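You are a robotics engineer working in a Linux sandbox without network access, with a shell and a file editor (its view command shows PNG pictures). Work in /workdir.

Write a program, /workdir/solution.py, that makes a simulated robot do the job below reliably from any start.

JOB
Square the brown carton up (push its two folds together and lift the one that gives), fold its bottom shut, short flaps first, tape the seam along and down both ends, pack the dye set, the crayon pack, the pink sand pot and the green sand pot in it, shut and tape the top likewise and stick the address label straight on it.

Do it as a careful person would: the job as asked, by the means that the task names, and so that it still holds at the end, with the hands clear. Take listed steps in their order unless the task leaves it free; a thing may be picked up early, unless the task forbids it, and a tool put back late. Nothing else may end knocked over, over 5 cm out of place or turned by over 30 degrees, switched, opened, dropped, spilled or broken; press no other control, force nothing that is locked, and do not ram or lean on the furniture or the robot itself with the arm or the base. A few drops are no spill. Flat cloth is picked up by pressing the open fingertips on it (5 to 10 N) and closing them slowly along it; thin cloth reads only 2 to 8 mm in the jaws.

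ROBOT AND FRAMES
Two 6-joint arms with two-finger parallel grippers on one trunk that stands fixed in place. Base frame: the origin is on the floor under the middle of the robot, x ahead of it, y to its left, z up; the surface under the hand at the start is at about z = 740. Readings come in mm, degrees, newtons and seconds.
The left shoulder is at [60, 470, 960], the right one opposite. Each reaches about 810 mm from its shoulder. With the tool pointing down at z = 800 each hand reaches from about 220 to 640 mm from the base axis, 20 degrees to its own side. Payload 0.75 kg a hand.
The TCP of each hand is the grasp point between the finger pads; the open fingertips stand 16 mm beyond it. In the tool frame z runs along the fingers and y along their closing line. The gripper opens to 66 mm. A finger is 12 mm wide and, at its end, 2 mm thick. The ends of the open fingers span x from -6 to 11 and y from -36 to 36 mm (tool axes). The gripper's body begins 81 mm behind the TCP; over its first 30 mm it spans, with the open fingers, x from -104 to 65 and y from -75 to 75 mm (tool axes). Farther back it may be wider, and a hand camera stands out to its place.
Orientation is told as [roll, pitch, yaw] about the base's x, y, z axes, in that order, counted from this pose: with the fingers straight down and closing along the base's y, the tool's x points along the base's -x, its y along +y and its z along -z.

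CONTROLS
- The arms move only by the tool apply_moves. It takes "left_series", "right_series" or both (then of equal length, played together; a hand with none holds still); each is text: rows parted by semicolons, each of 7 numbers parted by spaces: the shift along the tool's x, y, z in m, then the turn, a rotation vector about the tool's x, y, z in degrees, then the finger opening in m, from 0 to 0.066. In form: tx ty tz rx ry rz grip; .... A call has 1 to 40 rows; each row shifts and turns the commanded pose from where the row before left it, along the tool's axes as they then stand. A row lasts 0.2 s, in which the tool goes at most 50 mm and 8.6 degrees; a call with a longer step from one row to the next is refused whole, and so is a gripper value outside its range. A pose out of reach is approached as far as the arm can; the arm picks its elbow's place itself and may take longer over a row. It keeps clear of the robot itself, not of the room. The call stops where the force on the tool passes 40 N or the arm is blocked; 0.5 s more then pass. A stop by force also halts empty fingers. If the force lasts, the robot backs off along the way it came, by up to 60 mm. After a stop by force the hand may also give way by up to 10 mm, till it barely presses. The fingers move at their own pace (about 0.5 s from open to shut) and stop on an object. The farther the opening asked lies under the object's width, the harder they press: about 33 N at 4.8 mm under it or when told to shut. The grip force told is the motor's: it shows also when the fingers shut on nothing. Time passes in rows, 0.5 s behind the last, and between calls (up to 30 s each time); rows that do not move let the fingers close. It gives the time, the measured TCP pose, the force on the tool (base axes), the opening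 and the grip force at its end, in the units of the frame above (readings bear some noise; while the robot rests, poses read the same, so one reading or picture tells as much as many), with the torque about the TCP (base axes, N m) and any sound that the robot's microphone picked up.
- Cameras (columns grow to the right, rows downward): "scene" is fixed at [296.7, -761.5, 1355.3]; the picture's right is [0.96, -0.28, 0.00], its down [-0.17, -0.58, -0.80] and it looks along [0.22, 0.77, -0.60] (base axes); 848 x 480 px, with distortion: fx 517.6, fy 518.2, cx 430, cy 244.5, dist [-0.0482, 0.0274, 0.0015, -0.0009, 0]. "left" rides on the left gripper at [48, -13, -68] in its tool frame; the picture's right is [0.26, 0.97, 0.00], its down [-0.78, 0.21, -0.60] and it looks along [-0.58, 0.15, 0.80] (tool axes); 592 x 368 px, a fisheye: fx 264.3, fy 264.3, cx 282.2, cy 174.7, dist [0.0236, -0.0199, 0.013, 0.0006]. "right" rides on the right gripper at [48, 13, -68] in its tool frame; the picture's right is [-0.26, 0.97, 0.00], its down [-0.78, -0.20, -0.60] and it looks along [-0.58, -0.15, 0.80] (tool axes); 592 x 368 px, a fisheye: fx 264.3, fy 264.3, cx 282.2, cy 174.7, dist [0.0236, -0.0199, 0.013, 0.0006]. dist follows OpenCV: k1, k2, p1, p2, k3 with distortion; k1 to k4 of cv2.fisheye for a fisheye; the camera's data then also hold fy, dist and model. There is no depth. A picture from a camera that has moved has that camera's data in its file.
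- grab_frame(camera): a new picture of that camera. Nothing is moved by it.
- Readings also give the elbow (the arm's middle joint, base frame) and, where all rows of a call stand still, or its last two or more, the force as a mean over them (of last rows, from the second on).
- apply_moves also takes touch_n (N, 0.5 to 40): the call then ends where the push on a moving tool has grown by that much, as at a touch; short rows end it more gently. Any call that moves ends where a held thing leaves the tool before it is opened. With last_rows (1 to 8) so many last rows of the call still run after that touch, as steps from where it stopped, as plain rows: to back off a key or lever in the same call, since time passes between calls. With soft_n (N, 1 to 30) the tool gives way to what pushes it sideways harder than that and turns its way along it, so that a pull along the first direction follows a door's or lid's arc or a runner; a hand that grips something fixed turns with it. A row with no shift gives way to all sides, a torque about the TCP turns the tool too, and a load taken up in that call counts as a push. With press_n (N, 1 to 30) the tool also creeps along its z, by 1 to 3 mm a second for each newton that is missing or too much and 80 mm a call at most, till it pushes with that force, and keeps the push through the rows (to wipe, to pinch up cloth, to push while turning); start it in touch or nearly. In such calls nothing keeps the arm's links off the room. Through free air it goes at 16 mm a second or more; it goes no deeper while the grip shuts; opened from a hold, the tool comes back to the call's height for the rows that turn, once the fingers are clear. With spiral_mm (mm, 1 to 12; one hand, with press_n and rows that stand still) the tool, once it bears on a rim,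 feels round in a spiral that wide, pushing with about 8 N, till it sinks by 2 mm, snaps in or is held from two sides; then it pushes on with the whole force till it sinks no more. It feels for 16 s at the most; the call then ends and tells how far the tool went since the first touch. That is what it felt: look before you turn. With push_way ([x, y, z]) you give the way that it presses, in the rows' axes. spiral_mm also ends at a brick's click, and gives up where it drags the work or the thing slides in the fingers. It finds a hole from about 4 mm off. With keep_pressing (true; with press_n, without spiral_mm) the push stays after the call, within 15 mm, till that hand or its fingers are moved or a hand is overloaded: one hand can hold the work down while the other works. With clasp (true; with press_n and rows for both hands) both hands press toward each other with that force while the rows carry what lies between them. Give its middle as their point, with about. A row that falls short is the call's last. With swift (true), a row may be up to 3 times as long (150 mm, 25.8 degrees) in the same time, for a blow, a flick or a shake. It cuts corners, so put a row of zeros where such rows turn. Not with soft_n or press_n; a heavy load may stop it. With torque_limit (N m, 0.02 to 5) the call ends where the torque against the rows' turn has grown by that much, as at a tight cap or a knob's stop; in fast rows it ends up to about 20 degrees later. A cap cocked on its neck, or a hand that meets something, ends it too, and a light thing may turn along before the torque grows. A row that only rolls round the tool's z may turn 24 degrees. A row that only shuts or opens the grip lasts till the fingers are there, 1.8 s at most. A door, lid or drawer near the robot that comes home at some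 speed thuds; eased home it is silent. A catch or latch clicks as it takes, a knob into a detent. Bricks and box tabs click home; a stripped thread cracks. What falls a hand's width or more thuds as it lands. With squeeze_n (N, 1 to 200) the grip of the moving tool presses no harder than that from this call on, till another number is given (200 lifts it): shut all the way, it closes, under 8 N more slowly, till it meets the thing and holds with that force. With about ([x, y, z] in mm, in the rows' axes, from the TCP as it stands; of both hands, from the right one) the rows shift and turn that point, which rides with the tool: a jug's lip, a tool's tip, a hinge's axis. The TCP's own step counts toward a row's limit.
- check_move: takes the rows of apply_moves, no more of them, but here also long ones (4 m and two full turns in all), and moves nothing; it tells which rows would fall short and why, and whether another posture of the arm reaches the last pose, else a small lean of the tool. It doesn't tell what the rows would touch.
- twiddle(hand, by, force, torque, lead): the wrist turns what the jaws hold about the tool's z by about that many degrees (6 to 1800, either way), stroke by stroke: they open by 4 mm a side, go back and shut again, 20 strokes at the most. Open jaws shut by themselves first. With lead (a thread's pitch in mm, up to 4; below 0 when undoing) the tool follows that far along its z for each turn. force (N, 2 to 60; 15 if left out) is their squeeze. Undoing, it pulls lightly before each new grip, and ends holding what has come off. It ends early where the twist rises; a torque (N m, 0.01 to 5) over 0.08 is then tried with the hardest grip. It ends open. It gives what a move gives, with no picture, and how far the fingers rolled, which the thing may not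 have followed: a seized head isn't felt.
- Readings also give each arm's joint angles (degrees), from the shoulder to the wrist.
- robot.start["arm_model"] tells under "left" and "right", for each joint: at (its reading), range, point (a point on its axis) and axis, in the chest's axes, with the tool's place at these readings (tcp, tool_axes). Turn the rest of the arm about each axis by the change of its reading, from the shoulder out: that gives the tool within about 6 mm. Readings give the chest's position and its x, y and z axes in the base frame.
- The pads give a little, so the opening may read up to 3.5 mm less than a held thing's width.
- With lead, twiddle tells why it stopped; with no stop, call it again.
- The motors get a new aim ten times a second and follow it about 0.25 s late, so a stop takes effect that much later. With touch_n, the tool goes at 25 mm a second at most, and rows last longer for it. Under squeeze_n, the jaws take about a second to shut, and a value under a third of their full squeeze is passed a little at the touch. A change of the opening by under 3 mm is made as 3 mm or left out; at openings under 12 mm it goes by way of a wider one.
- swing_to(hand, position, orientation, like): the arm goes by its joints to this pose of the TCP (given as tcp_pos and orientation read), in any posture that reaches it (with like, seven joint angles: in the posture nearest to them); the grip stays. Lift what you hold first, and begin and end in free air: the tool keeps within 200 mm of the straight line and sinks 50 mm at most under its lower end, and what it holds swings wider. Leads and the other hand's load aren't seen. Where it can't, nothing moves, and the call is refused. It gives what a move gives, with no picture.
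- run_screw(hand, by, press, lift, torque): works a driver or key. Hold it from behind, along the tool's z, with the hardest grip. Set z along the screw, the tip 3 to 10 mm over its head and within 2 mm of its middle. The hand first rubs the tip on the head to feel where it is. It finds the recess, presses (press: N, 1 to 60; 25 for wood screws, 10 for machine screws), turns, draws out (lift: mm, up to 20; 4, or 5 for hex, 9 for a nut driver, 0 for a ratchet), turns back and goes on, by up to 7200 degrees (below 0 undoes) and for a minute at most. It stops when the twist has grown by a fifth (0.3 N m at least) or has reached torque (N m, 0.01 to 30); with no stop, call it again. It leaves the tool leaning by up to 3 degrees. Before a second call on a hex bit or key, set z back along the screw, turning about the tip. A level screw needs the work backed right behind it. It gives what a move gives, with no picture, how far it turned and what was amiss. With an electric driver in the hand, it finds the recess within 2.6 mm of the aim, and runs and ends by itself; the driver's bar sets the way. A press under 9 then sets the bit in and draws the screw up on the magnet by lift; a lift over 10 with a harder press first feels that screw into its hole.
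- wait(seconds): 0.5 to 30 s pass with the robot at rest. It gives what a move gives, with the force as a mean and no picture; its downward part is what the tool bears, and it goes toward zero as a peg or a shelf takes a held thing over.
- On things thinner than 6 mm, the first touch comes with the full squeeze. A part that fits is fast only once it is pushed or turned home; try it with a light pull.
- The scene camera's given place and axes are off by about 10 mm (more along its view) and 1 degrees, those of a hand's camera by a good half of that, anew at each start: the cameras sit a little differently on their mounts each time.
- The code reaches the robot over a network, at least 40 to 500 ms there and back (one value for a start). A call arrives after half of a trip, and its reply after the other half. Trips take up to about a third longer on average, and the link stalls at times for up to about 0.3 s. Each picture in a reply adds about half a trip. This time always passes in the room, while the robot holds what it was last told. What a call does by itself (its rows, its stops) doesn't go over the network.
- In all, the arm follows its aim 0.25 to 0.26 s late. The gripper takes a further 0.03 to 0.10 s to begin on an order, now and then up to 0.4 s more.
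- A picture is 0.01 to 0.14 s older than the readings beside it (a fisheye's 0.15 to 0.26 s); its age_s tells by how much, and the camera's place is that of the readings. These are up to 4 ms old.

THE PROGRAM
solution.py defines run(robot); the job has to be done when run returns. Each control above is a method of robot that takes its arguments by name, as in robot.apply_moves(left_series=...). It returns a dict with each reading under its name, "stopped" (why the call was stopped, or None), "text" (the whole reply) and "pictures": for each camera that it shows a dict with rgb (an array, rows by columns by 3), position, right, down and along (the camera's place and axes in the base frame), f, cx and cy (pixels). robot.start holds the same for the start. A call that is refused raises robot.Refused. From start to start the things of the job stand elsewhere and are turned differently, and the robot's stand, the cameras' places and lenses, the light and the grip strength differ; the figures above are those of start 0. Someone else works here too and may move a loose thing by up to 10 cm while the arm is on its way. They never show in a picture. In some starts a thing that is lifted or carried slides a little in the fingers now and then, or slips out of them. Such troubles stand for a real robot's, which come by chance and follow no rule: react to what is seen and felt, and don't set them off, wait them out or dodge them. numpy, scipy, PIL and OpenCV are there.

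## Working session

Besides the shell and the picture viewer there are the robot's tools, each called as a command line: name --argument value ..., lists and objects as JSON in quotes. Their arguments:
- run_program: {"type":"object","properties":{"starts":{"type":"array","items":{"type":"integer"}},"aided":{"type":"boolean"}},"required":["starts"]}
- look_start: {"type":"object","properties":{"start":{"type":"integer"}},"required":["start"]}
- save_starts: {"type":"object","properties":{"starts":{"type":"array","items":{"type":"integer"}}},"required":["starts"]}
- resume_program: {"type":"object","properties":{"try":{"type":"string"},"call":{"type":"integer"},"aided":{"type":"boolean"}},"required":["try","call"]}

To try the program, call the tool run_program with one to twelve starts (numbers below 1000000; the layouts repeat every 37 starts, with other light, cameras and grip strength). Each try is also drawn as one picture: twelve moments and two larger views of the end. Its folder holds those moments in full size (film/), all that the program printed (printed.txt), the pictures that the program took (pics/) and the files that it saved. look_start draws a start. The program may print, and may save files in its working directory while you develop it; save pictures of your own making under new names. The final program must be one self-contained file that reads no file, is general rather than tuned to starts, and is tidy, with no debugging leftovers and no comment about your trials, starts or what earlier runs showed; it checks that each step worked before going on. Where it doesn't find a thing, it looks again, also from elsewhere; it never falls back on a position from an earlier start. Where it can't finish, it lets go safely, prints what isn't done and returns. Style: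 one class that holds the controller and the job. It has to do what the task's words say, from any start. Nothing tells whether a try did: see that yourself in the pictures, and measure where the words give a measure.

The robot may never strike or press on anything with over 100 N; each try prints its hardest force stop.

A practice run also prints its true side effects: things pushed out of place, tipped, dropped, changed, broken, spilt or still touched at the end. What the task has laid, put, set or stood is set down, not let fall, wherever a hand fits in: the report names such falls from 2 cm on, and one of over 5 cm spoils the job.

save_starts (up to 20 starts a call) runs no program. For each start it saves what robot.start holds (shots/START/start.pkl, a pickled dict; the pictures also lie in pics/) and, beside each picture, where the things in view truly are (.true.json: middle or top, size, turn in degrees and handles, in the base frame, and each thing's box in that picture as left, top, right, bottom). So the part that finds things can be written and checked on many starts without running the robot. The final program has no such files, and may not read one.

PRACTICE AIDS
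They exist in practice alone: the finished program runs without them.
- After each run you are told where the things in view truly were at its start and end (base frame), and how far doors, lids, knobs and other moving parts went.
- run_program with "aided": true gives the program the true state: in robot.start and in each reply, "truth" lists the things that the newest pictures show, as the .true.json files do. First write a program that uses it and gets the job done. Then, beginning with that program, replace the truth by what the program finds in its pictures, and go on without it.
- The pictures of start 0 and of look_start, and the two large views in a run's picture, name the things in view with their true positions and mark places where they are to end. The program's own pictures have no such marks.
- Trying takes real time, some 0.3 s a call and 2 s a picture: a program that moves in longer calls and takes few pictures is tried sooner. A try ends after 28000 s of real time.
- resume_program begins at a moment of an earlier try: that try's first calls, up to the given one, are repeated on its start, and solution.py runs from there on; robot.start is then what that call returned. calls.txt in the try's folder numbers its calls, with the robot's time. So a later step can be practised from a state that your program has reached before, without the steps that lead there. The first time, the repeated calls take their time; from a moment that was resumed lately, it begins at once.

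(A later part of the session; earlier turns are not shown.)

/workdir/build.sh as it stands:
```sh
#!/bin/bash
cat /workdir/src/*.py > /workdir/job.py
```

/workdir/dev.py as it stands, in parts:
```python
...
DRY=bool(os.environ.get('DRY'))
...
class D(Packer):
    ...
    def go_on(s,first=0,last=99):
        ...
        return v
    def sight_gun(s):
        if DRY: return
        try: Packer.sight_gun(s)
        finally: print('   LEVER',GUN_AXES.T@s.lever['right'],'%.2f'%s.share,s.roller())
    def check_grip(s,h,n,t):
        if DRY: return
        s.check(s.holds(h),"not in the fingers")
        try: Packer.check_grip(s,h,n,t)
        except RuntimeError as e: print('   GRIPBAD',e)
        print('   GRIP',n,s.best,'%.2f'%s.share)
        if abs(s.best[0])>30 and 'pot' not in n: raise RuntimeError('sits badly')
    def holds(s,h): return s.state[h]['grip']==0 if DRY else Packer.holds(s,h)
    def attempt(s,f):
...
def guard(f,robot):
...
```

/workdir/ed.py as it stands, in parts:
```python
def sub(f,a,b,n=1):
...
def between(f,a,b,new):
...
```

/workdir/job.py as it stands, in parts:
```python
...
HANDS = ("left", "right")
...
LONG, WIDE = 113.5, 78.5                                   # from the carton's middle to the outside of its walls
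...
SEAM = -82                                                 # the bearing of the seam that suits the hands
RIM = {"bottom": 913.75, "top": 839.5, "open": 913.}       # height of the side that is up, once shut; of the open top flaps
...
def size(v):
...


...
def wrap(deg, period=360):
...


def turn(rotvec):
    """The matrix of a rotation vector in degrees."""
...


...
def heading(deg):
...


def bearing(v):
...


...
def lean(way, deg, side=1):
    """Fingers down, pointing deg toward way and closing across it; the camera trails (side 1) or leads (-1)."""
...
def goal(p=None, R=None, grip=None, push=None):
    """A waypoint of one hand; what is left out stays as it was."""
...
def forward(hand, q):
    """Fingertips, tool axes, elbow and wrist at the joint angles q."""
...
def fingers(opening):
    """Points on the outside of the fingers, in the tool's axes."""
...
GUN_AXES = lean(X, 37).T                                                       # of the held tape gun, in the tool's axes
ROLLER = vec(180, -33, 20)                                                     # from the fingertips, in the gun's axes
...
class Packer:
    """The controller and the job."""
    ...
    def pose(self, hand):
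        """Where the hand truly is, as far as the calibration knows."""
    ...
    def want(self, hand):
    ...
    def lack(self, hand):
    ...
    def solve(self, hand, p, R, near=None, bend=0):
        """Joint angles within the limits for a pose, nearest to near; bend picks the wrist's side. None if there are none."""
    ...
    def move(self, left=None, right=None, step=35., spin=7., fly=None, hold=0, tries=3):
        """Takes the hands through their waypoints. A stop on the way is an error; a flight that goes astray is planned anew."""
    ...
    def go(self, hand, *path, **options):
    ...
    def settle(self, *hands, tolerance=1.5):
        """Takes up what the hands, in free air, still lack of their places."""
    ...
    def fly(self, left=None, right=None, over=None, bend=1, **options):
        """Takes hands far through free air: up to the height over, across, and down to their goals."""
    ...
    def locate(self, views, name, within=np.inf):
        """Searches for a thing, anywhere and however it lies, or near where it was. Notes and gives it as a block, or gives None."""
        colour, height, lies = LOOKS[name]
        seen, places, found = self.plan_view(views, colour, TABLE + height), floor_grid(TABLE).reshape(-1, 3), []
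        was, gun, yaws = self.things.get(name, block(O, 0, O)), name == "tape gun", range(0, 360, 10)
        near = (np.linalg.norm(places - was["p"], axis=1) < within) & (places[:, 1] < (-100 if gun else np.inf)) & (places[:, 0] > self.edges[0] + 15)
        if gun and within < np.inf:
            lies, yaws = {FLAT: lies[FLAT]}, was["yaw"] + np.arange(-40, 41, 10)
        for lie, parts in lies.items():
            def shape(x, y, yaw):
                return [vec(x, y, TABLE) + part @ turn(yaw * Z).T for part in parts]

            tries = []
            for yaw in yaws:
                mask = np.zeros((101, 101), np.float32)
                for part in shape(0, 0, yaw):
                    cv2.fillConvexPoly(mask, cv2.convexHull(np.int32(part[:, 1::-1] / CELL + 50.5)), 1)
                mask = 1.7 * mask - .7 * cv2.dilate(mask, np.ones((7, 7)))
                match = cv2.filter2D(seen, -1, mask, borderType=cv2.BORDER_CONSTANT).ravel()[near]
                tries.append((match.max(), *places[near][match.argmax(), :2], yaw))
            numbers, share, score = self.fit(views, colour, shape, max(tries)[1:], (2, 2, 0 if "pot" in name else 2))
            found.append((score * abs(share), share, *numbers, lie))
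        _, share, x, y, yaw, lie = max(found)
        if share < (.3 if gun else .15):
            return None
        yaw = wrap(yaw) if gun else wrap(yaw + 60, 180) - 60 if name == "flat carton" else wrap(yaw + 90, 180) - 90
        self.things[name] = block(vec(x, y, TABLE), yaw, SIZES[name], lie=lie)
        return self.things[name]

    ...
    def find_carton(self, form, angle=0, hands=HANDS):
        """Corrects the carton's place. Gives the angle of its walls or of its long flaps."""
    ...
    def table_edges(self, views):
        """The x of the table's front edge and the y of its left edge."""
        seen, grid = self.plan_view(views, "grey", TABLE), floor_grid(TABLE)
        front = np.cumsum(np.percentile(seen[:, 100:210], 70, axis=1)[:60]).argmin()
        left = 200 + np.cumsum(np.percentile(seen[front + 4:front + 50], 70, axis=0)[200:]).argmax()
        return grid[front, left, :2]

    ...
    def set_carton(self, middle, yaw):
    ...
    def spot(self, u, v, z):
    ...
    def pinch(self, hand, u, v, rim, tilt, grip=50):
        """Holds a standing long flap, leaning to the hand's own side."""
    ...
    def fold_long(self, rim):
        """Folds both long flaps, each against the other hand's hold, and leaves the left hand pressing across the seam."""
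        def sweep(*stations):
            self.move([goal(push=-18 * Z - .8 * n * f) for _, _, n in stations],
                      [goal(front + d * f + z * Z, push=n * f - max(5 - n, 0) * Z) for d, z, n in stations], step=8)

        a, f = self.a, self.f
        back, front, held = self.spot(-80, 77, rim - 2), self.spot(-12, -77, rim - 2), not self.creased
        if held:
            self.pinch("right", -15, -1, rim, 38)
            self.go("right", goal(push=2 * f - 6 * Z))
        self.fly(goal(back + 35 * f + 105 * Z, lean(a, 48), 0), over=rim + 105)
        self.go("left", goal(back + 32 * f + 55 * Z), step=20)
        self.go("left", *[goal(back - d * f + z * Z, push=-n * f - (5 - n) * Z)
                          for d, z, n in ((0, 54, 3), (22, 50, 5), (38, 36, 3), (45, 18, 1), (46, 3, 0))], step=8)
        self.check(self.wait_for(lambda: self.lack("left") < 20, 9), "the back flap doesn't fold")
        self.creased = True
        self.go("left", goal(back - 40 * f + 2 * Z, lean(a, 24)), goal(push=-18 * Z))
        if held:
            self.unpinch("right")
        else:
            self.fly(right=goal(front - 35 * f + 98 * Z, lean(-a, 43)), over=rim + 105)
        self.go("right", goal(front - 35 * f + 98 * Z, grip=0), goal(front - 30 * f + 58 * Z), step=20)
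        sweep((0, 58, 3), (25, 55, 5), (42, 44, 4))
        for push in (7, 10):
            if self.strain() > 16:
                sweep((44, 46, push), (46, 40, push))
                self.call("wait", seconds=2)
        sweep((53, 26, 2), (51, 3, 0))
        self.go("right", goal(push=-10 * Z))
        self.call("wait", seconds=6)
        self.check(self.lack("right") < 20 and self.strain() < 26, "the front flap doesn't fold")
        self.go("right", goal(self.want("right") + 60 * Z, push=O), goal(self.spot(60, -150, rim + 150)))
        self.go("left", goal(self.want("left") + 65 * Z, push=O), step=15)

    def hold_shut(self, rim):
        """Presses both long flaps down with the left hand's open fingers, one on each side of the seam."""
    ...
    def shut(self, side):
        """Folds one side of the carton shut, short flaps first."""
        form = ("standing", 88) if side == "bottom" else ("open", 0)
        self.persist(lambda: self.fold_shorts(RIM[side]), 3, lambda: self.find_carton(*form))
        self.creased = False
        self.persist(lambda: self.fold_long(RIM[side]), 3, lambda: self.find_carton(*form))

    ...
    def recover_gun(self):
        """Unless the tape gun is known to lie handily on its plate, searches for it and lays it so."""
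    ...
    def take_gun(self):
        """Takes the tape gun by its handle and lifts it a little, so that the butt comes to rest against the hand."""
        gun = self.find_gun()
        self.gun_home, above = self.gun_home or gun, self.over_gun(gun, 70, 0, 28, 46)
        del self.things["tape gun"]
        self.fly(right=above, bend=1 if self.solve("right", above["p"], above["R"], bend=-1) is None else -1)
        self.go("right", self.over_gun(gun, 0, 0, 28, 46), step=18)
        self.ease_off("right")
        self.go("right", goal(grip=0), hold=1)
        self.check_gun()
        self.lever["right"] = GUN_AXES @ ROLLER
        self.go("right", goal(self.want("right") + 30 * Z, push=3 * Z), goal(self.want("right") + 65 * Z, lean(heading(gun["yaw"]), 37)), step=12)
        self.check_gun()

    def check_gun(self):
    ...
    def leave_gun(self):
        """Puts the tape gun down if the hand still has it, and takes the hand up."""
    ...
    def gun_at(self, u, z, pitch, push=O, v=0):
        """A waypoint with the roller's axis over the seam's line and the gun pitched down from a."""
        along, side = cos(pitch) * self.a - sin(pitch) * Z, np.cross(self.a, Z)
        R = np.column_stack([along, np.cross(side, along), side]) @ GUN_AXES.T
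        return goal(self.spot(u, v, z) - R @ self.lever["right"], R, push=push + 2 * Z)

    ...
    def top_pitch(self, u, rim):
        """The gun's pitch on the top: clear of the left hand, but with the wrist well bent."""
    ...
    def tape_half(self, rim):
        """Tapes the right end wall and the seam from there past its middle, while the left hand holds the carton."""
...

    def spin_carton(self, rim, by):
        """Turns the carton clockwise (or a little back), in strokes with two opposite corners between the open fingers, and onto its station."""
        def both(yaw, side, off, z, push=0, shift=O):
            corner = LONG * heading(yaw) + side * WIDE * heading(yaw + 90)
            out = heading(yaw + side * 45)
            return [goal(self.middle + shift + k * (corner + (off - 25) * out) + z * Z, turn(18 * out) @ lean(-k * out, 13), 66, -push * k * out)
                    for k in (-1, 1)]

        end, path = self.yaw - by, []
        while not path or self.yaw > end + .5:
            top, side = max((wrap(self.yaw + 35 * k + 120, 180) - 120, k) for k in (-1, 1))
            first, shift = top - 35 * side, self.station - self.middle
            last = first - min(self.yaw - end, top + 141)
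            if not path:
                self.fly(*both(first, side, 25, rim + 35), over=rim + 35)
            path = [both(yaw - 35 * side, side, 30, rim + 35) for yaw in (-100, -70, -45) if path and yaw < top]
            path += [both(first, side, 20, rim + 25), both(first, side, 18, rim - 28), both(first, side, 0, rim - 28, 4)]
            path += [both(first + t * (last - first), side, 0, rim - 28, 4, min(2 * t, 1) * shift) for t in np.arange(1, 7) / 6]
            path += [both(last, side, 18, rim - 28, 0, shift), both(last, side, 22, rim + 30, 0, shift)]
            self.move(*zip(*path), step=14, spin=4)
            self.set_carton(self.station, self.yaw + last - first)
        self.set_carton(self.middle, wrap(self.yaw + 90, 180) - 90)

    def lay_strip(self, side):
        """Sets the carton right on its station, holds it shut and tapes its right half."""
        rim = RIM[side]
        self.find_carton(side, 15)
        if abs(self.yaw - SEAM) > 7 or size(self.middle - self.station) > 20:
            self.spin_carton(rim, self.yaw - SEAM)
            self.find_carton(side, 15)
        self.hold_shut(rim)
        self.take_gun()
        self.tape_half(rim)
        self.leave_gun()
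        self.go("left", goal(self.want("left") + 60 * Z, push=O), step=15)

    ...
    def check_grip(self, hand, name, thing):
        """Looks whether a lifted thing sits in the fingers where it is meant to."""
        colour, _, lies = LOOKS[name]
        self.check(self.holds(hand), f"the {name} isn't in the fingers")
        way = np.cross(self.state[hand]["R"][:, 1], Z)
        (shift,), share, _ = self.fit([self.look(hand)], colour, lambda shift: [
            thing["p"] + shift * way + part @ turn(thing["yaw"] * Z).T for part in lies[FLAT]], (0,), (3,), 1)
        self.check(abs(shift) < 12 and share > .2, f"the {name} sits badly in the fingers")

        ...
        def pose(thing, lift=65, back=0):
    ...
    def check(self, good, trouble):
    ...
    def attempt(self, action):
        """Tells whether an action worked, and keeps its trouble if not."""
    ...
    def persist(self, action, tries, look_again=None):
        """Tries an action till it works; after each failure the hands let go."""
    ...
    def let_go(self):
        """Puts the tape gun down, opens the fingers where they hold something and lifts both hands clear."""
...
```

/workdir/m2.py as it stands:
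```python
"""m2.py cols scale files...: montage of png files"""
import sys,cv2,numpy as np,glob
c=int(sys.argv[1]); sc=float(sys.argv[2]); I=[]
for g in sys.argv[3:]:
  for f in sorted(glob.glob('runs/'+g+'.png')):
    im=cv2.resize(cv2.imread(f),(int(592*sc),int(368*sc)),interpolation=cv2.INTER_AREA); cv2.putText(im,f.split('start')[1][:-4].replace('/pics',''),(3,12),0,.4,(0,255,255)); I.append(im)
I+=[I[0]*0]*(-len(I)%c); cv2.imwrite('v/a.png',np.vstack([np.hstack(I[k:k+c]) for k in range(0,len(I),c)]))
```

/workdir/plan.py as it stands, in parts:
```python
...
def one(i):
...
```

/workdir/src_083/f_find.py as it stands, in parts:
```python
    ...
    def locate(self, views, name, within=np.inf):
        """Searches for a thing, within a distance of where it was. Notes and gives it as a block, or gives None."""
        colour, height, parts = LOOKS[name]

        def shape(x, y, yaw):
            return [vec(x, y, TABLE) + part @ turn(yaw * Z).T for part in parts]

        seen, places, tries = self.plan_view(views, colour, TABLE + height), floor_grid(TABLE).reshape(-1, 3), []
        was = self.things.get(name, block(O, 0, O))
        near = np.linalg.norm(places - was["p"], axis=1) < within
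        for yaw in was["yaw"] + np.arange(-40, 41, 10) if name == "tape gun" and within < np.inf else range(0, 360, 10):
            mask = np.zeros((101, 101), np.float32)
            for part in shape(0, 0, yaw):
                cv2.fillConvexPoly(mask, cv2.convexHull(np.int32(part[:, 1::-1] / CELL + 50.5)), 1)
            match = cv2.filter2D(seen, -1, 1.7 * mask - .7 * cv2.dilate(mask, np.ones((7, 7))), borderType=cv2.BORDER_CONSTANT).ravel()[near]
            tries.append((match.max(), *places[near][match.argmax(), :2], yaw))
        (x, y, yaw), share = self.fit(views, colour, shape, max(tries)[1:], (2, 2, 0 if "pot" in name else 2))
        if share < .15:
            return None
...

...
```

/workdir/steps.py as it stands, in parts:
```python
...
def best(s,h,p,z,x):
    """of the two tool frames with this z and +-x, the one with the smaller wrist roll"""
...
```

```bash
cd /workdir && ./lg2 086_start8 186 225 200 | cut -c1-200; echo; ./lg2 086_start5 500 530 170; echo;  ./lg2 086_start1 255 275 170
```

```text
[186|394] hold_shut:962 l 362,81,983 e -0,-3,1 g66 F6  
[187|395] hold_shut:963 l 362,83,982 e -1,-0,1 g66 F8  
[188|398] hold_shut:964 l 363,85,917 e -0,2,2 g64 F26   | 374,6,864 y-77 t90 bbf90 fbf90 lbf92 lw87 rbf94
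[189|399] hover:733 r 329,-200,1033 e -1,-0,-0 g66 F0  
[190|402] hover:733 r 336,-586,889 e -0,-1,1 g66 F1   | 375,6,864 y-77 t90 bbf90 fbf90 lbf92 lw87 rbf94
   SEEN tape gun [ 451.  -550.     9.5] err [ 7.  -4.  -0.5] 0.75
[192|408] take_gun:1052 r 412,-574,821 e 0,-0,3 g46 F4   | 376,6,864 y-77 t90 bbf90 fbf90 lbf92 lw87 rbf94
[193|409] take_gun:1053 r 410,-574,749 e -3,-1,1 g46 F5  
[194|410] take_gun:1055 r 411,-575,748 e -2,-2,0 g22 F3  
[195|412] take_gun:1058 r 412,-574,813 e -0,0,0 g22 F9  roller 609,75,-145 RO 171,-27,-44 
[196|419] tape_half:1137 r 445,-369,823 e 0,1,3 g22 F6  roller 206,11,-145 RO 175,-28,-56 
[197|425] tape_half:1137 r 478,-353,1017 e -1,-1,-1 g22 F9  roller 206,86,59 RO 170,-35,-66 
   LEVER [180. -33.  20.] 0.82  roller 206,86,59 RO 170,-35,-66
TROUBLE 198 the tape gun has slid in the fingers ['sight_gun:131', 'sight_gun:1070']
[200|427] put_gun:1081 r 478,-353,1017 e -1,-1,-1 g22 F9  roller 206,86,59 RO 170,-35,-66 
[201|432] put_gun:1081 r 446,-369,824 e 1,0,4 g22 F6  roller 207,19,-144 RO 175,-32,-55 
[202|439] put_gun:1083 r 423,-560,827 e -9,11,6 g0 F2 stopped in row 27 (right hand): the held thing left the tool; the commanded pose is now the measured one roller 548,80,-145 RO 160,11,-60  | 376,6
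TROUBLE 202 stopped in row 27 (right hand): the held thing left the tool; the commanded pose is now the measured ['put_gun:1083']
[204|440] leave_gun:1094 r 421,-559,826 e -2,1,-1 g46 F1  roller 548,80,-145 RO 162,10,-58  | 376,6,864 y-77 t90 bbf87 fbf88 lbf92 lw87 rbf94
[205|442] leave_gun:1096 r 422,-560,899 e -0,0,-1 g46 F3   | 376,6,864 y-77 t90 bbf87 fbf87 lbf92 lw87 rbf94
[206|443] let_go:1500 l 364,85,920 e 0,-0,1 g65 F6 r 422,-559,900 e -1,1,-0 g66 F2   | 376,6,864 y-77 t90 bbf86 fbf87 lbf92 lw87 rbf94
[207|444] let_go:1501 l 365,85,956 e 1,0,-3 g66 F4 r 422,-560,939 e -1,-0,-1 g66 F5   | 376,6,864 y-77 t90 bbf53 fbf53 lbf92 lw87 rbf94
[208|446] let_go:1502 l 364,85,1017 e 0,0,-3 g66 F4 r 423,-561,1019 e -0,-1,-1 g66 F3  
[211|454] let_go:1502 l 400,331,1001 e -0,1,1 g66 F3 r 400,-329,1001 e -0,1,1 g66 F2  
[212|455] search:724 r 400,-331,1041 e 0,-1,1 g66 F3  
[213|458] search:724 r 331,-559,1049 e 1,1,-1 g66 F3  
[215|459] search:724 r 331,-559,1050 e 1,1,-0 g66 F2  
[216|462] search:724 r 330,-431,1050 e -0,-1,0 g66 F6  
[218|463] search:724 r 329,-431,1050 e -1,-1,0 g66 F6  
[219|466] search:724 r 331,-300,1051 e 1,-0,1 g66 F8  
[221|467] search:724 r 331,-300,1051 e 1,-0,1 g66 F6  
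[222|470] search:724 r 330,-150,1050 e 0,0,0 g66 F10  
   SEEN tape gun [ 437. -543.   31.] err [ 7. -2.  0.] (0, 0, 29) tilt 0 18/0.22 18/0.22 33/0.35 33/0.35 28/0.49
[224|472] look_at:743 l 400,332,998 e -0,2,-2 g66 F1 r 330,-150,1051 e 0,0,1 g66 F8  
[225|475] look_at:743 l 331,195,1033 e 1,-0,1 g66 F6 r 331,-185,1034 e 1,-0,1 g66 F6  
   CARTON bottom guess [380.    5.5 -77.5] seen [380.    4.  -79.   37.5] err [ 3.5 -2.  -2. ] share 0.85 376,6,864 y-77 t90 bbf53 fbf53 lbf92 lw87 rbf94

[500|1188] hover:733 r 378,-535,888 e 1,-1,0 g66 F2  
   SEEN tape gun [ 489.  -499.5    9.5] err [-5.  -4.5 -1.5] 0.73
[502|1194] take_gun:1052 r 450,-524,818 e 0,-1,0 g46 F5  
[503|1196] take_gun:1053 r 449,-524,747 e -1,-1,-1 g46 F4  
[504|1198] take_gun:1055 r 449,-524,746 e -2,-1,-2 g22 F6  
[505|1200] take_gun:1058 r 450,-524,813 e -0,-1,-0 g22 F10  roller 544,162,-2 RO 190,-27,26 
[506|1207] tape_half:1137 r 434,-387,820 e -1,-0,0 g22 F7  roller 194,14,8 RO 185,-36,26 
[507|1214] tape_half:1137 r 468,-371,941 e -2,-1,-3 g22 F10  roller 190,-5,50 RO 184,-33,22 
   LEVER [180.  -33.5  24. ] 0.59  roller 190,-5,50 RO 184,-33,22
[509|1217] tape_half:1141 l 358,70,842 e -2,3,0 g66 F25 r 480,-350,858 e 16,-30,12 g22 F15  roller 127,-0,-21 RO 221,-36,54 rip
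[510|1218] tape_half:1143 r 480,-351,854 e 16,-31,8 g22 F22  roller 127,-2,-17 RO 219,-45,56 rip
[511|1220] tape_half:1143 r 480,-352,851 e 16,-32,5 g22 F26  roller 127,-2,-15 RO 218,-49,56 
[512|1221] tape_half:1143 r 479,-352,850 e 15,-32,4 g22 F25  roller 127,-2,-15 RO 217,-50,55 
[513|1222] dab:1118 r 481,-351,850 e 19,-41,4 g23 F24  roller 127,-0,-13 RO 215,-52,60 
[514|1224] dab:1118 r 481,-352,850 e 20,-44,4 g22 F2 stopped in row 1 (right hand): the arm was blocked; the commanded pose is now the measured one roller 127,-0,-13 RO 2
TROUBLE 514 stopped in row 1 (right hand): the arm was blocked; the commanded pose is now the measured one ['tape_half:1144', 'dab:1118']
[517|1227] put_gun:1081 r 470,-370,942 e 0,0,-1 g22 F9  roller 158,-29,29 RO 221,-31,48 
[518|1233] put_gun:1081 r 437,-384,822 e 2,3,2 g22 F6  roller 154,22,-65 RO 221,-38,-50 
[519|1239] put_gun:1083 r 472,-516,823 e 1,2,2 g22 F5  roller 541,223,-63 RO 228,-26,-48 snap | 379,-12,790 y-79 t90 bbf90 btf90 fbf90 ftf90 lbf90 ltf90 lw87 rbf90 rtf94
[520|1241] put_gun:1084 r 463,-518,797 e 5,2,6 g22 F2  roller 543,217,-71 RO 231,-29,-31 
[521|1243] set_down:447 r 456,-522,757 e 5,-0,6 g22 F15  roller 545,209,-53 RO 233,-23,25 
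[522|1244] leave_gun:1094 r 452,-522,752 e 2,-0,1 g46 F2  roller 546,209,-71 RO 235,-26,16 
[523|1247] leave_gun:1096 r 451,-523,900 e 1,-1,-0 g46 F4  
[524|1249] let_go:1500 l 359,70,842 e 0,-0,0 g66 F1 r 452,-522,901 e 2,-0,1 g66 F3  
[525|1250] let_go:1501 l 358,71,879 e -0,0,-3 g66 F4 r 453,-522,941 e 2,-1,1 g66 F4  
[526|1252] let_go:1502 l 359,72,1015 e 1,2,-5 g66 F4 r 453,-523,1022 e 2,-1,2 g66 F4  
[528|1260] let_go:1502 l 400,330,1001 e 0,-0,1 g66 F2 r 400,-328,1000 e 0,2,0 g66 F3  
[529|1261] look_at:743 l 400,330,1000 e 0,-0,-0 g66 F4 r 400,-328,1000 e 0,2,-0 g66 F2  
[530|1264] look_at:743 l 328,179,958 e 2,0,-1 g66 F2 r 327,-202,959 e 0,-1,0 g66 F3  
   CARTON top guess [376.5 -11.  -78.5] seen [379.  -11.5 -79.5  -1. ] err [ 0.   0.5 -0.5] share 0.86 379,-12,790 y-79 t90 bbf90 btf90 fbf90 ftf90 lbf90 ltf90 lw87 rbf90

[255|526] dab:1118 r 481,-307,928 e -2,-1,-3 g22 F10  roller 132,-3,-24 RO 173,-26,40 
[256|527] dab:1118 r 479,-303,927 e -2,-1,-3 g22 F10  roller 128,-4,-24 RO 173,-26,40 
[257|528] dab:1118 r 480,-303,928 e -1,-3,-2 g22 F11  roller 127,-2,-22 RO 173,-26,41 
[258|529] dab:1118 r 481,-302,929 e 0,-5,-1 g22 F11  roller 128,-4,-24 RO 173,-23,45 rip
[259|531] tape_half:1145 l 359,65,916 e 1,3,0 g66 F23 r 486,-321,1012 e 1,-3,-2 g22 F8  roller 155,-5,33 RO 173,-22,45  | 378,-20,864 y102 t90 bbf90 fbf90 lbf92 lw87 rbf9
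[260|536] tape_half:1146 r 457,-200,1124 e -0,-2,-1 g22 F8  roller 131,-6,43 RO 177,-17,44 
[261|538] tape_half:1148 r 448,-169,1105 e -1,-1,0 g22 F1  roller 97,-8,25 RO 177,-19,45 
[262|539] tape_half:1149 r 449,-168,1104 e -0,-1,-1 g22 F10  roller 99,-7,24 RO 177,-19,44 
[263|540] dab:1118 r 449,-168,1096 e -0,-0,-1 g22 F1  roller 99,-7,16 RO 176,-18,44 
[264|540] dab:1118 r 450,-168,1093 e 1,-1,-1 g22 F4  roller 96,-8,13 RO 177,-21,47 rip
[265|542] tape_half:1153 r 446,-139,1092 e 1,-3,-2 g22 F6  roller 67,-8,14 RO 175,-24,48 rip
[266|544] tape_half:1153 r 445,-139,1076 e -0,-2,-4 g22 F7  roller 41,-9,12 RO 174,-24,46 rip
[267|545] tape_half:1153 r 441,-117,1073 e 1,-2,-4 g22 F6  roller 13,-9,13 RO 173,-25,47 
[268|548] tape_half:1157 r 440,-117,1071 e 0,-2,-4 g22 F6  roller 11,-16,13 RO 172,-28,53 rip
[269|550] tape_half:1153 r 433,-87,1071 e 0,-1,-4 g22 F4  roller -20,-17,13 RO 172,-28,54 
[270|552] tape_half:1157 r 434,-88,1069 e 1,-3,-4 g22 F6  roller -21,-19,15 RO 170,-31,56 
[271|556] tape_half:1157 r 433,-88,1068 e 0,-2,-3 g22 F7  roller -22,-22,13 RO 171,-31,59 
[272|559] tape_half:1157 r 433,-86,1066 e 0,-0,-2 g22 F3  roller -25,-20,14 RO 169,-35,58 
TROUBLE 272 the tape doesn't run ['lay_strip:1197', 'tape_half:1158']
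[274|562] put_gun:1081 r 481,-372,1015 e -1,-1,-3 g22 F6  roller 202,-29,49 RO 170,-28,52 snap
[275|567] put_gun:1081 r 447,-391,816 e -1,-2,-4 g22 F9  roller 204,8,-62 RO 172,-23,36  | 378,-20,864 y101 t90 bbf90 fbf90 lbf92 lw87 rbf94
```

```bash
cd /workdir && export OMP_NUM_THREADS=1; cp -r src src_086; cat ed.py; cat plan.py; cat > e1.py <<'E'
from ed import *
sub('f','''front = np.cumsum(np.percentile(seen[:, 100:210], 70, axis=1)[:60]).argmin()''','''front = np.cumsum(np.percentile(seen[:40, 60:226], 85, axis=1)).argmin()''')
sub('f','''        near = (np.linalg.norm(places - was["p"], axis=1) < within) & (places[:, 1] < (-100 if gun else np.inf)) & (places[:, 0] > self.edges[0] + 15)
''','''        near = np.linalg.norm(places - was["p"], axis=1) < within
        if gun:
            near &= (places[:, 0] > self.edges[0] + 15) & (places[:, 1] < -100)
''')
sub('g','''"""Folds both long flaps, each against the other hand's hold, and leaves the left hand pressing across the seam."""''','''"""Folds both long flaps near their middles, each against the other hand's hold, till their creases have set."""''')
sub('g','''self.spot(-80, 77, rim - 2), self.spot(-12, -77, rim - 2), not''','''self.spot(-36, 77, rim - 2), self.spot(32, -77, rim - 2), not''')
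sub('g','''self.pinch("right", -15, -1, rim, 38)''','''self.pinch("right", 29, -1, rim, 38)''')
sub('g','''goal(back - 40 * f + 2 * Z, lean(a, 24))''','''goal(back - 43 * f + 2 * Z, lean(a, 24))''')
sub('g','''goal(self.spot(60, -150, rim + 150))''','''goal(self.spot(100, -130, rim + 150))''')
sub('g','''self.persist(lambda: self.fold_long(RIM[side]), 3, lambda: self.find_carton(*form))''','''self.persist(lambda: self.fold_long(RIM[side]), 3, lambda: self.find_carton(side, 65))''')
sub('i','''abs(shift) < 12 and share > .2''','''abs(shift) < 12 and share > -.2''')
sub('h','''        """A waypoint with the roller's axis over the seam's line and the gun pitched down from a."""
        along, side = cos(pitch) * self.a - sin(pitch) * Z, np.cross(self.a, Z)
        R = np.column_stack([along, np.cross(side, along), side]) @ GUN_AXES.T
''','''        """A waypoint with the roller's axis level over the seam's line and the gun pitched down from a."""
        along, side = cos(pitch) * self.a - sin(pitch) * Z, np.cross(self.a, Z)
        skew = np.degrees((GUN_AXES.T @ self.lever["right"] - ROLLER)[2] / ROLLER[0])
        R = np.column_stack([along, np.cross(side, along), side]) @ turn(np.clip(skew, -4, 7) * Y) @ GUN_AXES.T
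''')
sub('h','''        self.check_gun()
        self.settle("right")
        self.dab(131''','''        self.check_gun()
        self.check(self.lack("right") < 16, "the tape gun doesn't get beside the end wall")
        self.settle("right")
        self.dab(131''')
between('h','    def spin_carton','    def lay_strip','''    def spin_carton(self, rim, end):
        """Turns the carton clockwise (or a little back) and onto its station, in strokes with opposite corners between the open fingers."""
        def both(yaw, side, off, z, push=0, shift=O):
            out = heading(yaw + side * 45)
            corner = LONG * heading(yaw) + side * WIDE * heading(yaw + 90) + (off - 25) * out
            tips = {k: self.middle + shift + k * corner + z * Z for k in (-1, 1)}
            return [goal(p, turn(np.interp(p[0], (232, 265), (0, 18)) * out) @ lean(-k * out, 13), 66, -push * k * out) for k, p in tips.items()]

        path = []
        while not path or self.yaw > end + .5:
            top, side = max((wrap(self.yaw + 35 * k + 120, 180) - 120, k) for k in (-1, 1))
            first, shift = top - 35 * side, self.station - self.middle
            last = first - min(self.yaw - end, top + 141)
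            if not path:
                self.fly(*both(first, side, 25, rim + 35), over=rim + 35)
            path = [both(yaw - 35 * side, side, 30, rim + 35) for yaw in (-100, -70, -45) if path and yaw < top]
            path += [both(first, side, 20, rim + 25), both(first, side, 18, rim - 28), both(first, side, 0, rim - 28, 4)]
            self.move(*zip(*path), step=14, spin=4)
            self.check(max(map(self.lack, HANDS)) < 25, "the carton's corners aren't between the fingers")
            path = [both(first + t * (last - first), side, 0, rim - 28, 4, min(2 * t, 1) * shift) for t in np.arange(1, 7) / 6]
            path += [both(last, side, 18, rim - 28, 0, shift), both(last, side, 22, rim + 30, 0, shift)]
            try:
                self.move(*zip(*path), step=14, spin=4)
            finally:
                self.set_carton(self.station, self.yaw + bearing(self.want("right") - self.want("left")) - top)
            if abs(self.yaw - end) < 6:
                break

    def align(self, side, yaw):
        """Sees to it that the shut carton stands on its station with its seam along a bearing."""
        for _ in range(6):
            self.find_carton(side, 15)
            if abs(self.yaw - yaw) < 7 and size(self.middle - self.station) < 20:
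                return self.set_carton(self.middle, wrap(self.yaw + 90, 180) - 90)
            if not self.attempt(lambda: self.spin_carton(RIM[side], yaw)):
                self.let_go()
        raise RuntimeError("the carton doesn't turn")

''')
between('h','    def lay_strip','ZZZEND','')
E
grep -n "def between" -A8 ed.py
```

```text
def sub(f,a,b,n=1):
    f=f if '.' in f else 'src/'+[x for x in __import__('os').listdir('src') if x[0]==f][0]
    s=open(f).read(); assert s.count(a)>=1,(f,a); open(f,'w').write(s.replace(a,b) if n==0 else s.replace(a,b,n))
def between(f,a,b,new):
    f=f if '.' in f else 'src/'+[x for x in __import__('os').listdir('src') if x[0]==f][0]
    s=open(f).read(); i=s.index(a); j=s.index(b,i) if b else len(s); open(f,'w').write(s[:i]+new+s[j:])
"""plan.py last starts...: dry run of the job on stored layouts, with a drawing"""
import sys,os; sys.path.insert(0,'/workdir')
from sweep import *
import copy
def one(i):
    s=D(Mock(str(i))); s.W=set(); o=io.StringIO(); s.take_stock(); T0=copy.deepcopy({**s.things,'f':s.flat}); t=time.time()
    with contextlib.redirect_stdout(o):
        s.check=lambda g,t:g or ('room' in t or 'no hand' in t) and 1/0 if 0 else (None if g or not('room' in t or 'no hand' in t) else Packer.check(s,g,'   '+t[6:]))
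        tr(s,s.make_room); T1=copy.deepcopy(s.things)
        tr(s,lambda:s.go_on(2,int(sys.argv[1])))
    im=np.full((230,560,3),255,np.uint8); px=lambda P:np.int32(np.c_[(560-P[:,1])/2.4,(720-P[:,0])/2.4])
    def dr(b,c,t=1): cv2.polylines(im,[cv2.convexHull(px(corners(b)))],True,c,t)
    for b in getattr(s,'zones',[]): dr(b,(200,200,200))
    for b in T0.values(): dr(b,(255,0,0))
    for b in T1.values(): dr(b,(0,0,255))
    dr(s.place,(0,160,0)); cv2.polylines(im,[px(vec((720,s.edges[1]),s.edges,(s.edges[0],-780)))],False,0); cv2.putText(im,str(i),(5,15),0,.5,0)
    W=sorted(w for w in s.W if not w.startswith(('HANDS NEAR 10','HANDS NEAR 0@fold_long')))
    return f'{i} '+' '.join(l for l in o.getvalue().split('\n') if l.startswith(('STA','PLA')))+f" parks {o.getvalue().count('PARKED')} {time.time()-t:.0f}s "+'; '.join(W).replace('HANDS NEAR','HN'),im
if __name__=='__main__':
    R=Pool(2).map(one,[int(a) for a in sys.argv[2:]])
    for o,_ in R: print(o)
    I=[r[1] for r in R]; I+=[I[0]*0]*(-len(I)%3); cv2.imwrite('/workdir/v/a.png',np.vstack([np.hstack(I[k:k+3]) for k in range(0,len(I),3)]))
4:def between(f,a,b,new):
5-    f=f if '.' in f else 'src/'+[x for x in __import__('os').listdir('src') if x[0]==f][0]
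6-    s=open(f).read(); i=s.index(a); j=s.index(b,i) if b else len(s); open(f,'w').write(s[:i]+new+s[j:])
```

```bash
cd /workdir && export OMP_NUM_THREADS=1; python3 - <<'E'
s=open('e1.py').read()
i=s.index("between('h','    def spin_carton'")
s=s[:i]+'''between('h','    def spin_carton',None,\'\'\'    def spin_carton(self, rim):
        """Turns the carton clockwise (or a little back) and onto its station, in strokes with opposite corners between the open fingers."""
        def both(yaw, side, off, z, push=0, shift=O):
            out = heading(yaw + side * 45)
            corner = LONG * heading(yaw) + side * WIDE * heading(yaw + 90) + (off - 25) * out
            tips = {k: self.middle + shift + k * corner + z * Z for k in (-1, 1)}
            return [goal(p, turn(np.interp(p[0], (232, 265), (0, 18)) * out) @ lean(-k * out, 13), 66, -push * k * out) for k, p in tips.items()]

        path = []
        while not path or self.yaw > SEAM + 2:
            top, side = max((wrap(self.yaw + 35 * k + 120, 180) - 120, k) for k in (-1, 1))
            first, shift = top - 35 * side, self.station - self.middle
            last = first - min(self.yaw - SEAM, top + 141)
            if not path:
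                self.fly(*both(first, side, 25, rim + 35), over=rim + 35)
            path = [both(yaw - 35 * side, side, 30, rim + 35) for yaw in (-100, -70, -45) if path and yaw < top]
            path += [both(first, side, 20, rim + 25), both(first, side, 18, rim - 28), both(first, side, 0, rim - 28, 4)]
            self.move(*zip(*path), step=14, spin=4)
            self.check(max(self.pose(h)[0][2] for h in HANDS) < rim - 12, "the carton's corners aren't between the fingers")
            path = [both(first + t * (last - first), side, 0, rim - 28, 4, min(2 * t, 1) * shift) for t in np.arange(1, 7) / 6]
            path += [both(last, side, 18, rim - 28, 0, shift), both(last, side, 22, rim + 30, 0, shift)]
            try:
                self.move(*zip(*path), step=14, spin=4)
            finally:
                self.set_carton(self.station, self.yaw + bearing(self.want("right") - self.want("left")) - top)

    def lay_strip(self, side):
        """Sets the carton right on its station, holds it shut and tapes its right half."""
        rim = RIM[side]
        self.find_carton(side, 15)
        for leeway in (1, 1.2, 1.5):
            if abs(self.yaw - SEAM) > 7 * leeway or size(self.middle - self.station) > 20 * leeway:
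                self.spin_carton(rim)
                self.find_carton(side, 15)
        self.check(abs(self.yaw - SEAM) < 15, "the carton doesn't turn")
        self.hold_shut(rim)
        self.take_gun()
        self.tape_half(rim)
        self.leave_gun()
        self.go("left", goal(self.want("left") + 60 * Z, push=O), step=15)

    def tape(self, side):
        """Tapes the seam and both ends in two overlapping strips; for the second, the carton's other end counts as its right one."""
        for about in (0, 180):
            self.set_carton(self.middle, self.yaw + about)
            self.persist(lambda: self.lay_strip(side), 8, self.recover_gun)
            self.recover_gun()
\'\'\')
'''
open('e1.py','w').write(s)
E
python3 e1.py && python3 - <<'E'
from ed import *
sub('dev.py','''    def sight_gun(s):
        if DRY: return
''','''    def sight_gun(s):
        if DRY: s.lever['right']=GUN_AXES@(ROLLER+float(os.environ.get('JIT',0))*np.random.default_rng(s.n).choice([-13,23])*Z); return
''')
sub('dev.py','''        if abs(s.best[0])>30 and 'pot' not in n: raise RuntimeError('sits badly')
''','')
sub('dev.py','''        try: Packer.check_grip(s,h,n,t)
        except RuntimeError as e: print('   GRIPBAD',e)
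        print('   GRIP',n,s.best,'%.2f'%s.share)''','''        try: Packer.check_grip(s,h,n,t)
        finally: print('   GRIP',n,s.best,'%.2f'%s.share)''')
E
bash build.sh; time DRY=1 JIT=1 python3 plan.py 9 2 4 20 26 7 13
```

```text
2 PLACE [ 429.3 -267.5 -110. ] -> [ 420. -180.  -83.] STATION [370. -50.   0.] 60 parks 5 17s GUN LOW 10@tape_half; GUN LOW 20@tape_half; GUN LOW 5@dab; GUN LOW 5@tape_half; HN 0@sweep; right SINGULAR@stand_up
4 PLACE [ 488. -203.   13.] -> [ 380. -180.  -83.] STATION [350. -50.   0.] 50 parks 3 16s GUN LOW 10@tape_half; GUN LOW 15@put_gun; GUN LOW 20@put_gun; GUN LOW 20@tape_half; GUN LOW 5@dab; GUN LOW 5@tape_half; HN 0@sweep; left DECK@spin_carton; right DECK@dab; right DECK@stand_up; right DECK@tape_half; right SINGULAR@drag
20 PLACE [ 473.5 -175.5  -94. ] -> [ 440. -120.  -90.] STATION [380. -10.   0.] 30 parks 2 14s GUN LOW 10@tape_half; GUN LOW 15@put_gun; GUN LOW 20@put_gun; GUN LOW 20@tape_half; GUN LOW 5@dab; GUN LOW 5@tape_half; HN 0@sweep
26 PLACE [ 491.5 -347.   -64. ] -> [ 440. -120.  -90.] STATION [380. -10.   0.] 30 parks 3 15s GUN LOW 10@tape_half; GUN LOW 15@tape_half; GUN LOW 20@tape_half; GUN LOW 5@dab; GUN LOW 5@tape_half; HN 0@sweep; right DECK@tape_half; right LIMIT@put_gun; right LIMIT@tape_half
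7 PLACE [406. -34. -55.] -> [400. -60. -90.] STATION [380. -10.   0.] 30 parks 2 14s GUN LOW 10@tape_half; GUN LOW 15@put_gun; GUN LOW 20@put_gun; GUN LOW 20@tape_half; GUN LOW 5@dab; GUN LOW 5@tape_half; HN 0@sweep; left LIMIT@stick_label; right DECK@stand_up; right SINGULAR@take_gun
13 PLACE [ 339.7 -160.   -91. ] -> [ 400. -120.  -83.] STATION [350. -10.   0.] 10 parks 3 15s GUN LOW 10@tape_half; GUN LOW 15@put_gun; GUN LOW 20@put_gun; GUN LOW 20@tape_half; GUN LOW 5@dab; GUN LOW 5@tape_half; HN 0@sweep; left DECK@spin_carton; right DECK@dab; right DECK@stand_up; right DECK@tape_half; right SINGULAR@drag
real	0m48.257s
user	1m31.939s
sys	0m0.110s
```

```bash
cd /workdir && export OMP_NUM_THREADS=1; cat > t5.py <<'E'
from off import *
class R: start={'left_joint angles':[43.4,18.6,0,81.2,0,81,43.1],'right_joint angles':[51.5,13.7,0,75,.2,92.2,51.2]}
s=Packer(R)
for st,yaw in (((350,-50),-82),((340,-60),-89),((380,-10),-82),((390,-10),-75)):
  s.set_carton(vec(*st),yaw)
  for rim in (RIM['top'],):
    for w in (7,20,43):
        s.lever['right']=GUN_AXES@vec(180,-33,w); o=[]
        for g,b in ((s.gun_at(195,rim+52,153),-1),(s.gun_at(125,rim-30,158),-1),(s.gun_at(99,rim+12,s.top_pitch(99,rim)),1),(s.gun_at(-18,rim+12,s.top_pitch(-18,rim)),1),(s.gun_at(-6,rim+52,154),-1)):
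            q=s.solve('right',g['p'],g['R'],bend=b)
            o.append('None' if q is None else '%s w%s g%d'%(q[2:].round().astype(int),forward('right',q)[3][::2].round().astype(int),gap(g['p']+BODY@g['R'].T,[DECK])))
        print(st,yaw,w,*o,sep=' | ')
E
python3 t5.py | sed 's/  */ /g; s/\[ /[/g'
```

```text
(350, -50) | -82 | 7 | [145 -82 -64 -76] w[277 1008] g111 | [149 -56 -74 -104] w[268 899] g44 | [126 -47 30 -101] w[237 1155] g181 | [122 -63 24 -70] w[229 1125] g154 | [149 -23 -44 -98] w[249 1002] g97
(350, -50) | -82 | 20 | [147 -76 -63 -80] w[267 1003] g105 | [151 -49 -77 -107] w[258 895] g42 | [128 -59 29 -88] w[228 1144] g172 | [124 -75 27 -57] w[220 1116] g145 | [150 -13 -46 -105] w[239 998] g91
(350, -50) | -82 | 43 | [152 -64 -62 -88] w[251 995] g96 | [154 -38 -83 -112] w[242 888] g40 | [132 -79 32 -68] w[213 1127] g160 | [126 -90 34 -41] w[205 1099] g134 | [151 4 -50 -115] w[223 990] g82
(340, -60) | -89 | 7 | [157 -82 -65 -79] w[205 1008] g87 | [161 -49 -82 -114] w[204 899] g-7 | [129 -53 40 -86] w[200 1155] g171 | [124 -66 34 -60] w[199 1125] g147 | [156 -1 -44 -110] w[202 1002] g83
(340, -60) | -89 | 20 | [160 -76 -64 -83] w[196 1003] g84 | [163 -42 -87 -117] w[195 895] g-8 | [131 -62 41 -77] w[191 1144] g162 | [125 -74 38 -51] w[190 1116] g138 | [156 9 -47 -116] w[193 998] g80
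(340, -60) | -89 | 43 | [164 -63 -64 -91] w[182 995] g79 | [165 -29 -96 -119] w[181 888] g-8 | [134 -75 45 -63] w[177 1127] g148 | [127 -84 45 -39] w[176 1099] g126 | [156 25 -54 -124] w[178 990] g75
(380, -10) | -82 | 7 | [141 -72 -58 -77] w[307 1008] g128 | [143 -46 -70 -101] w[298 899] g74 | [117 -47 30 -100] w[267 1155] g194 | [112 -59 25 -74] w[259 1125] g166 | [139 -18 -40 -100] w[279 1002] g109
(380, -10) | -82 | 20 | [144 -65 -57 -82] w[297 1003] g122 | [145 -39 -72 -104] w[288 895] g72 | [119 -59 30 -88] w[258 1144] g186 | [113 -71 27 -61] w[250 1116] g159 | [140 -8 -42 -107] w[269 998] g103
(380, -10) | -82 | 43 | [148 -52 -57 -91] w[281 995] g114 | [147 -28 -77 -108] w[272 888] g70 | [122 -78 32 -68] w[243 1127] g176 | [115 -88 33 -45] w[235 1099] g150 | [141 8 -47 -117] w[253 990] g94
(390, -10) | -75 | 7 | [126 -81 -59 -69] w[380 1008] g176 | [130 -59 -65 -91] w[364 899] g128 | [111 -34 25 -120] w[303 1158] g216 | [104 -44 26 -99] w[283 1142] g190 | [131 -39 -42 -87] w[328 1002] g133
(390, -10) | -75 | 20 | [129 -74 -58 -74] w[369 1003] g169 | [132 -52 -67 -95] w[353 895] g124 | [112 -49 26 -107] w[291 1151] g210 | [106 -58 25 -85] w[273 1132] g182 | [133 -29 -42 -94] w[317 998] g126
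(390, -10) | -75 | 43 | [133 -62 -57 -82] w[351 995] g161 | [135 -41 -70 -101] w[335 888] g119 | [117 -74 25 -82] w[277 1133] g199 | [111 -84 26 -57] w[261 1110] g169 | [135 -13 -45 -106] w[299 990] g117
```

```bash
cd /workdir && export OMP_NUM_THREADS=1; python3 - <<'E'
from ed import *
sub('h','''if abs(self.yaw - SEAM) > 7 * leeway or size(self.middle - self.station) > 20 * leeway:''','''if abs(self.yaw - SEAM - 3) > 6 * leeway or size(self.middle - self.station - 4 * X) > 16 * leeway:''')
E
bash build.sh; cp solution.py guntest.py; cat > solution.py <<'E'
import sys; sys.path.insert(0,'/workdir')
from dev import *
def run(robot): guard(lambda robot: D(robot).go_on(),robot)
E
DRY=1 JIT=1 python3 plan.py 9 14 16 18 19 21 23 24 25 27 28 29 30 31 32 35 36 | sed 's/GUN LOW [0-9]*@[a-z_]*;* *//g'
```

```text
14 PLACE [ 485.3 -262.6  -79. ] -> [ 440. -180.  -90.] STATION [380. -10.   0.] 30 parks 4 17s HN 0@sweep
16 PLACE [ 384.8 -190.8  -94. ] -> [ 400. -140.  -90.] STATION [370. -20.   0.] 30 parks 2 15s HN 0@sweep; right DECK@stand_up
18 PLACE [ 368.9 -333.4  -97. ] -> [ 420. -180.  -83.] STATION [380. -50.   0.] 70 parks 4 18s HN 0@sweep; right SINGULAR@stand_up
19 PLACE [ 446.9 -280.2 -107. ] -> [ 440. -180.  -90.] STATION [380. -10.   0.] 30 parks 5 17s HN 0@sweep
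21 PLACE [ 524.5 -283.7  -85. ] -> [ 440. -180.  -90.] STATION [380. -10.   0.] 30 parks 4 16s HN 0@sweep
23 PLACE [ 410. -200.  -90.] -> [ 420. -140.  -83.] STATION [380. -10.   0.] 30 parks 4 18s HN 0@sweep
24 PLACE [ 357.9 -311.4  -97. ] -> [ 400. -180.  -83.] STATION [350. -50.   0.] 50 parks 3 17s HN 0@sweep; left DECK@spin_carton; right DECK@stand_up; right SINGULAR@drag
25 PLACE [ 458.9 -285.2  -56. ] -> [ 400. -200.  -83.] STATION [350. -50.   0.] 50 parks 4 19s HN 0@sweep; left DECK@spin_carton; right SINGULAR@stand_up
27 PLACE [ 438.6 -259.   -88. ] -> [ 440. -140.  -90.] STATION [380. -10.   0.] 30 parks 3 17s HN 0@sweep
28 PLACE [ 389.5 -212.7  -85. ] -> [ 420. -180.  -90.] STATION [380. -10.   0.] 30 parks 4 18s HN 0@sweep
29 PLACE [ 410. -150.  -90.] -> [ 410. -150.  -90.] STATION [380. -10.   0.] 30 parks 4 18s HN 0@sweep; right DECK@stand_up
30 PLACE [ 473.7 -307.5  -84.4] -> [ 420. -180.  -90.] STATION [380. -10.   0.] 30 parks 4 18s HN 0@sweep; left SINGULAR@stick_label
31 PLACE [ 510. -200.  -90.] -> [ 440. -160.  -90.] STATION [410. -10.   0.] 50 parks 3 16s HN 0@sweep
32 PLACE [ 396.5 -172.7  -95. ] -> [ 440. -140.  -90.] STATION [380. -10.   0.] 30 parks 4 17s HN 0@sweep
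35 PLACE [ 390.7 -207.1  -74. ] -> [ 400. -140.  -83.] STATION [380. -10.   0.] 30 parks 3 17s HN 0@sweep; right DECK@stand_up
36 PLACE [ 410. -200.  -90.] -> [ 420. -140.  -83.] STATION [380. -10.   0.] 30 parks 5 17s HN 0@sweep
```

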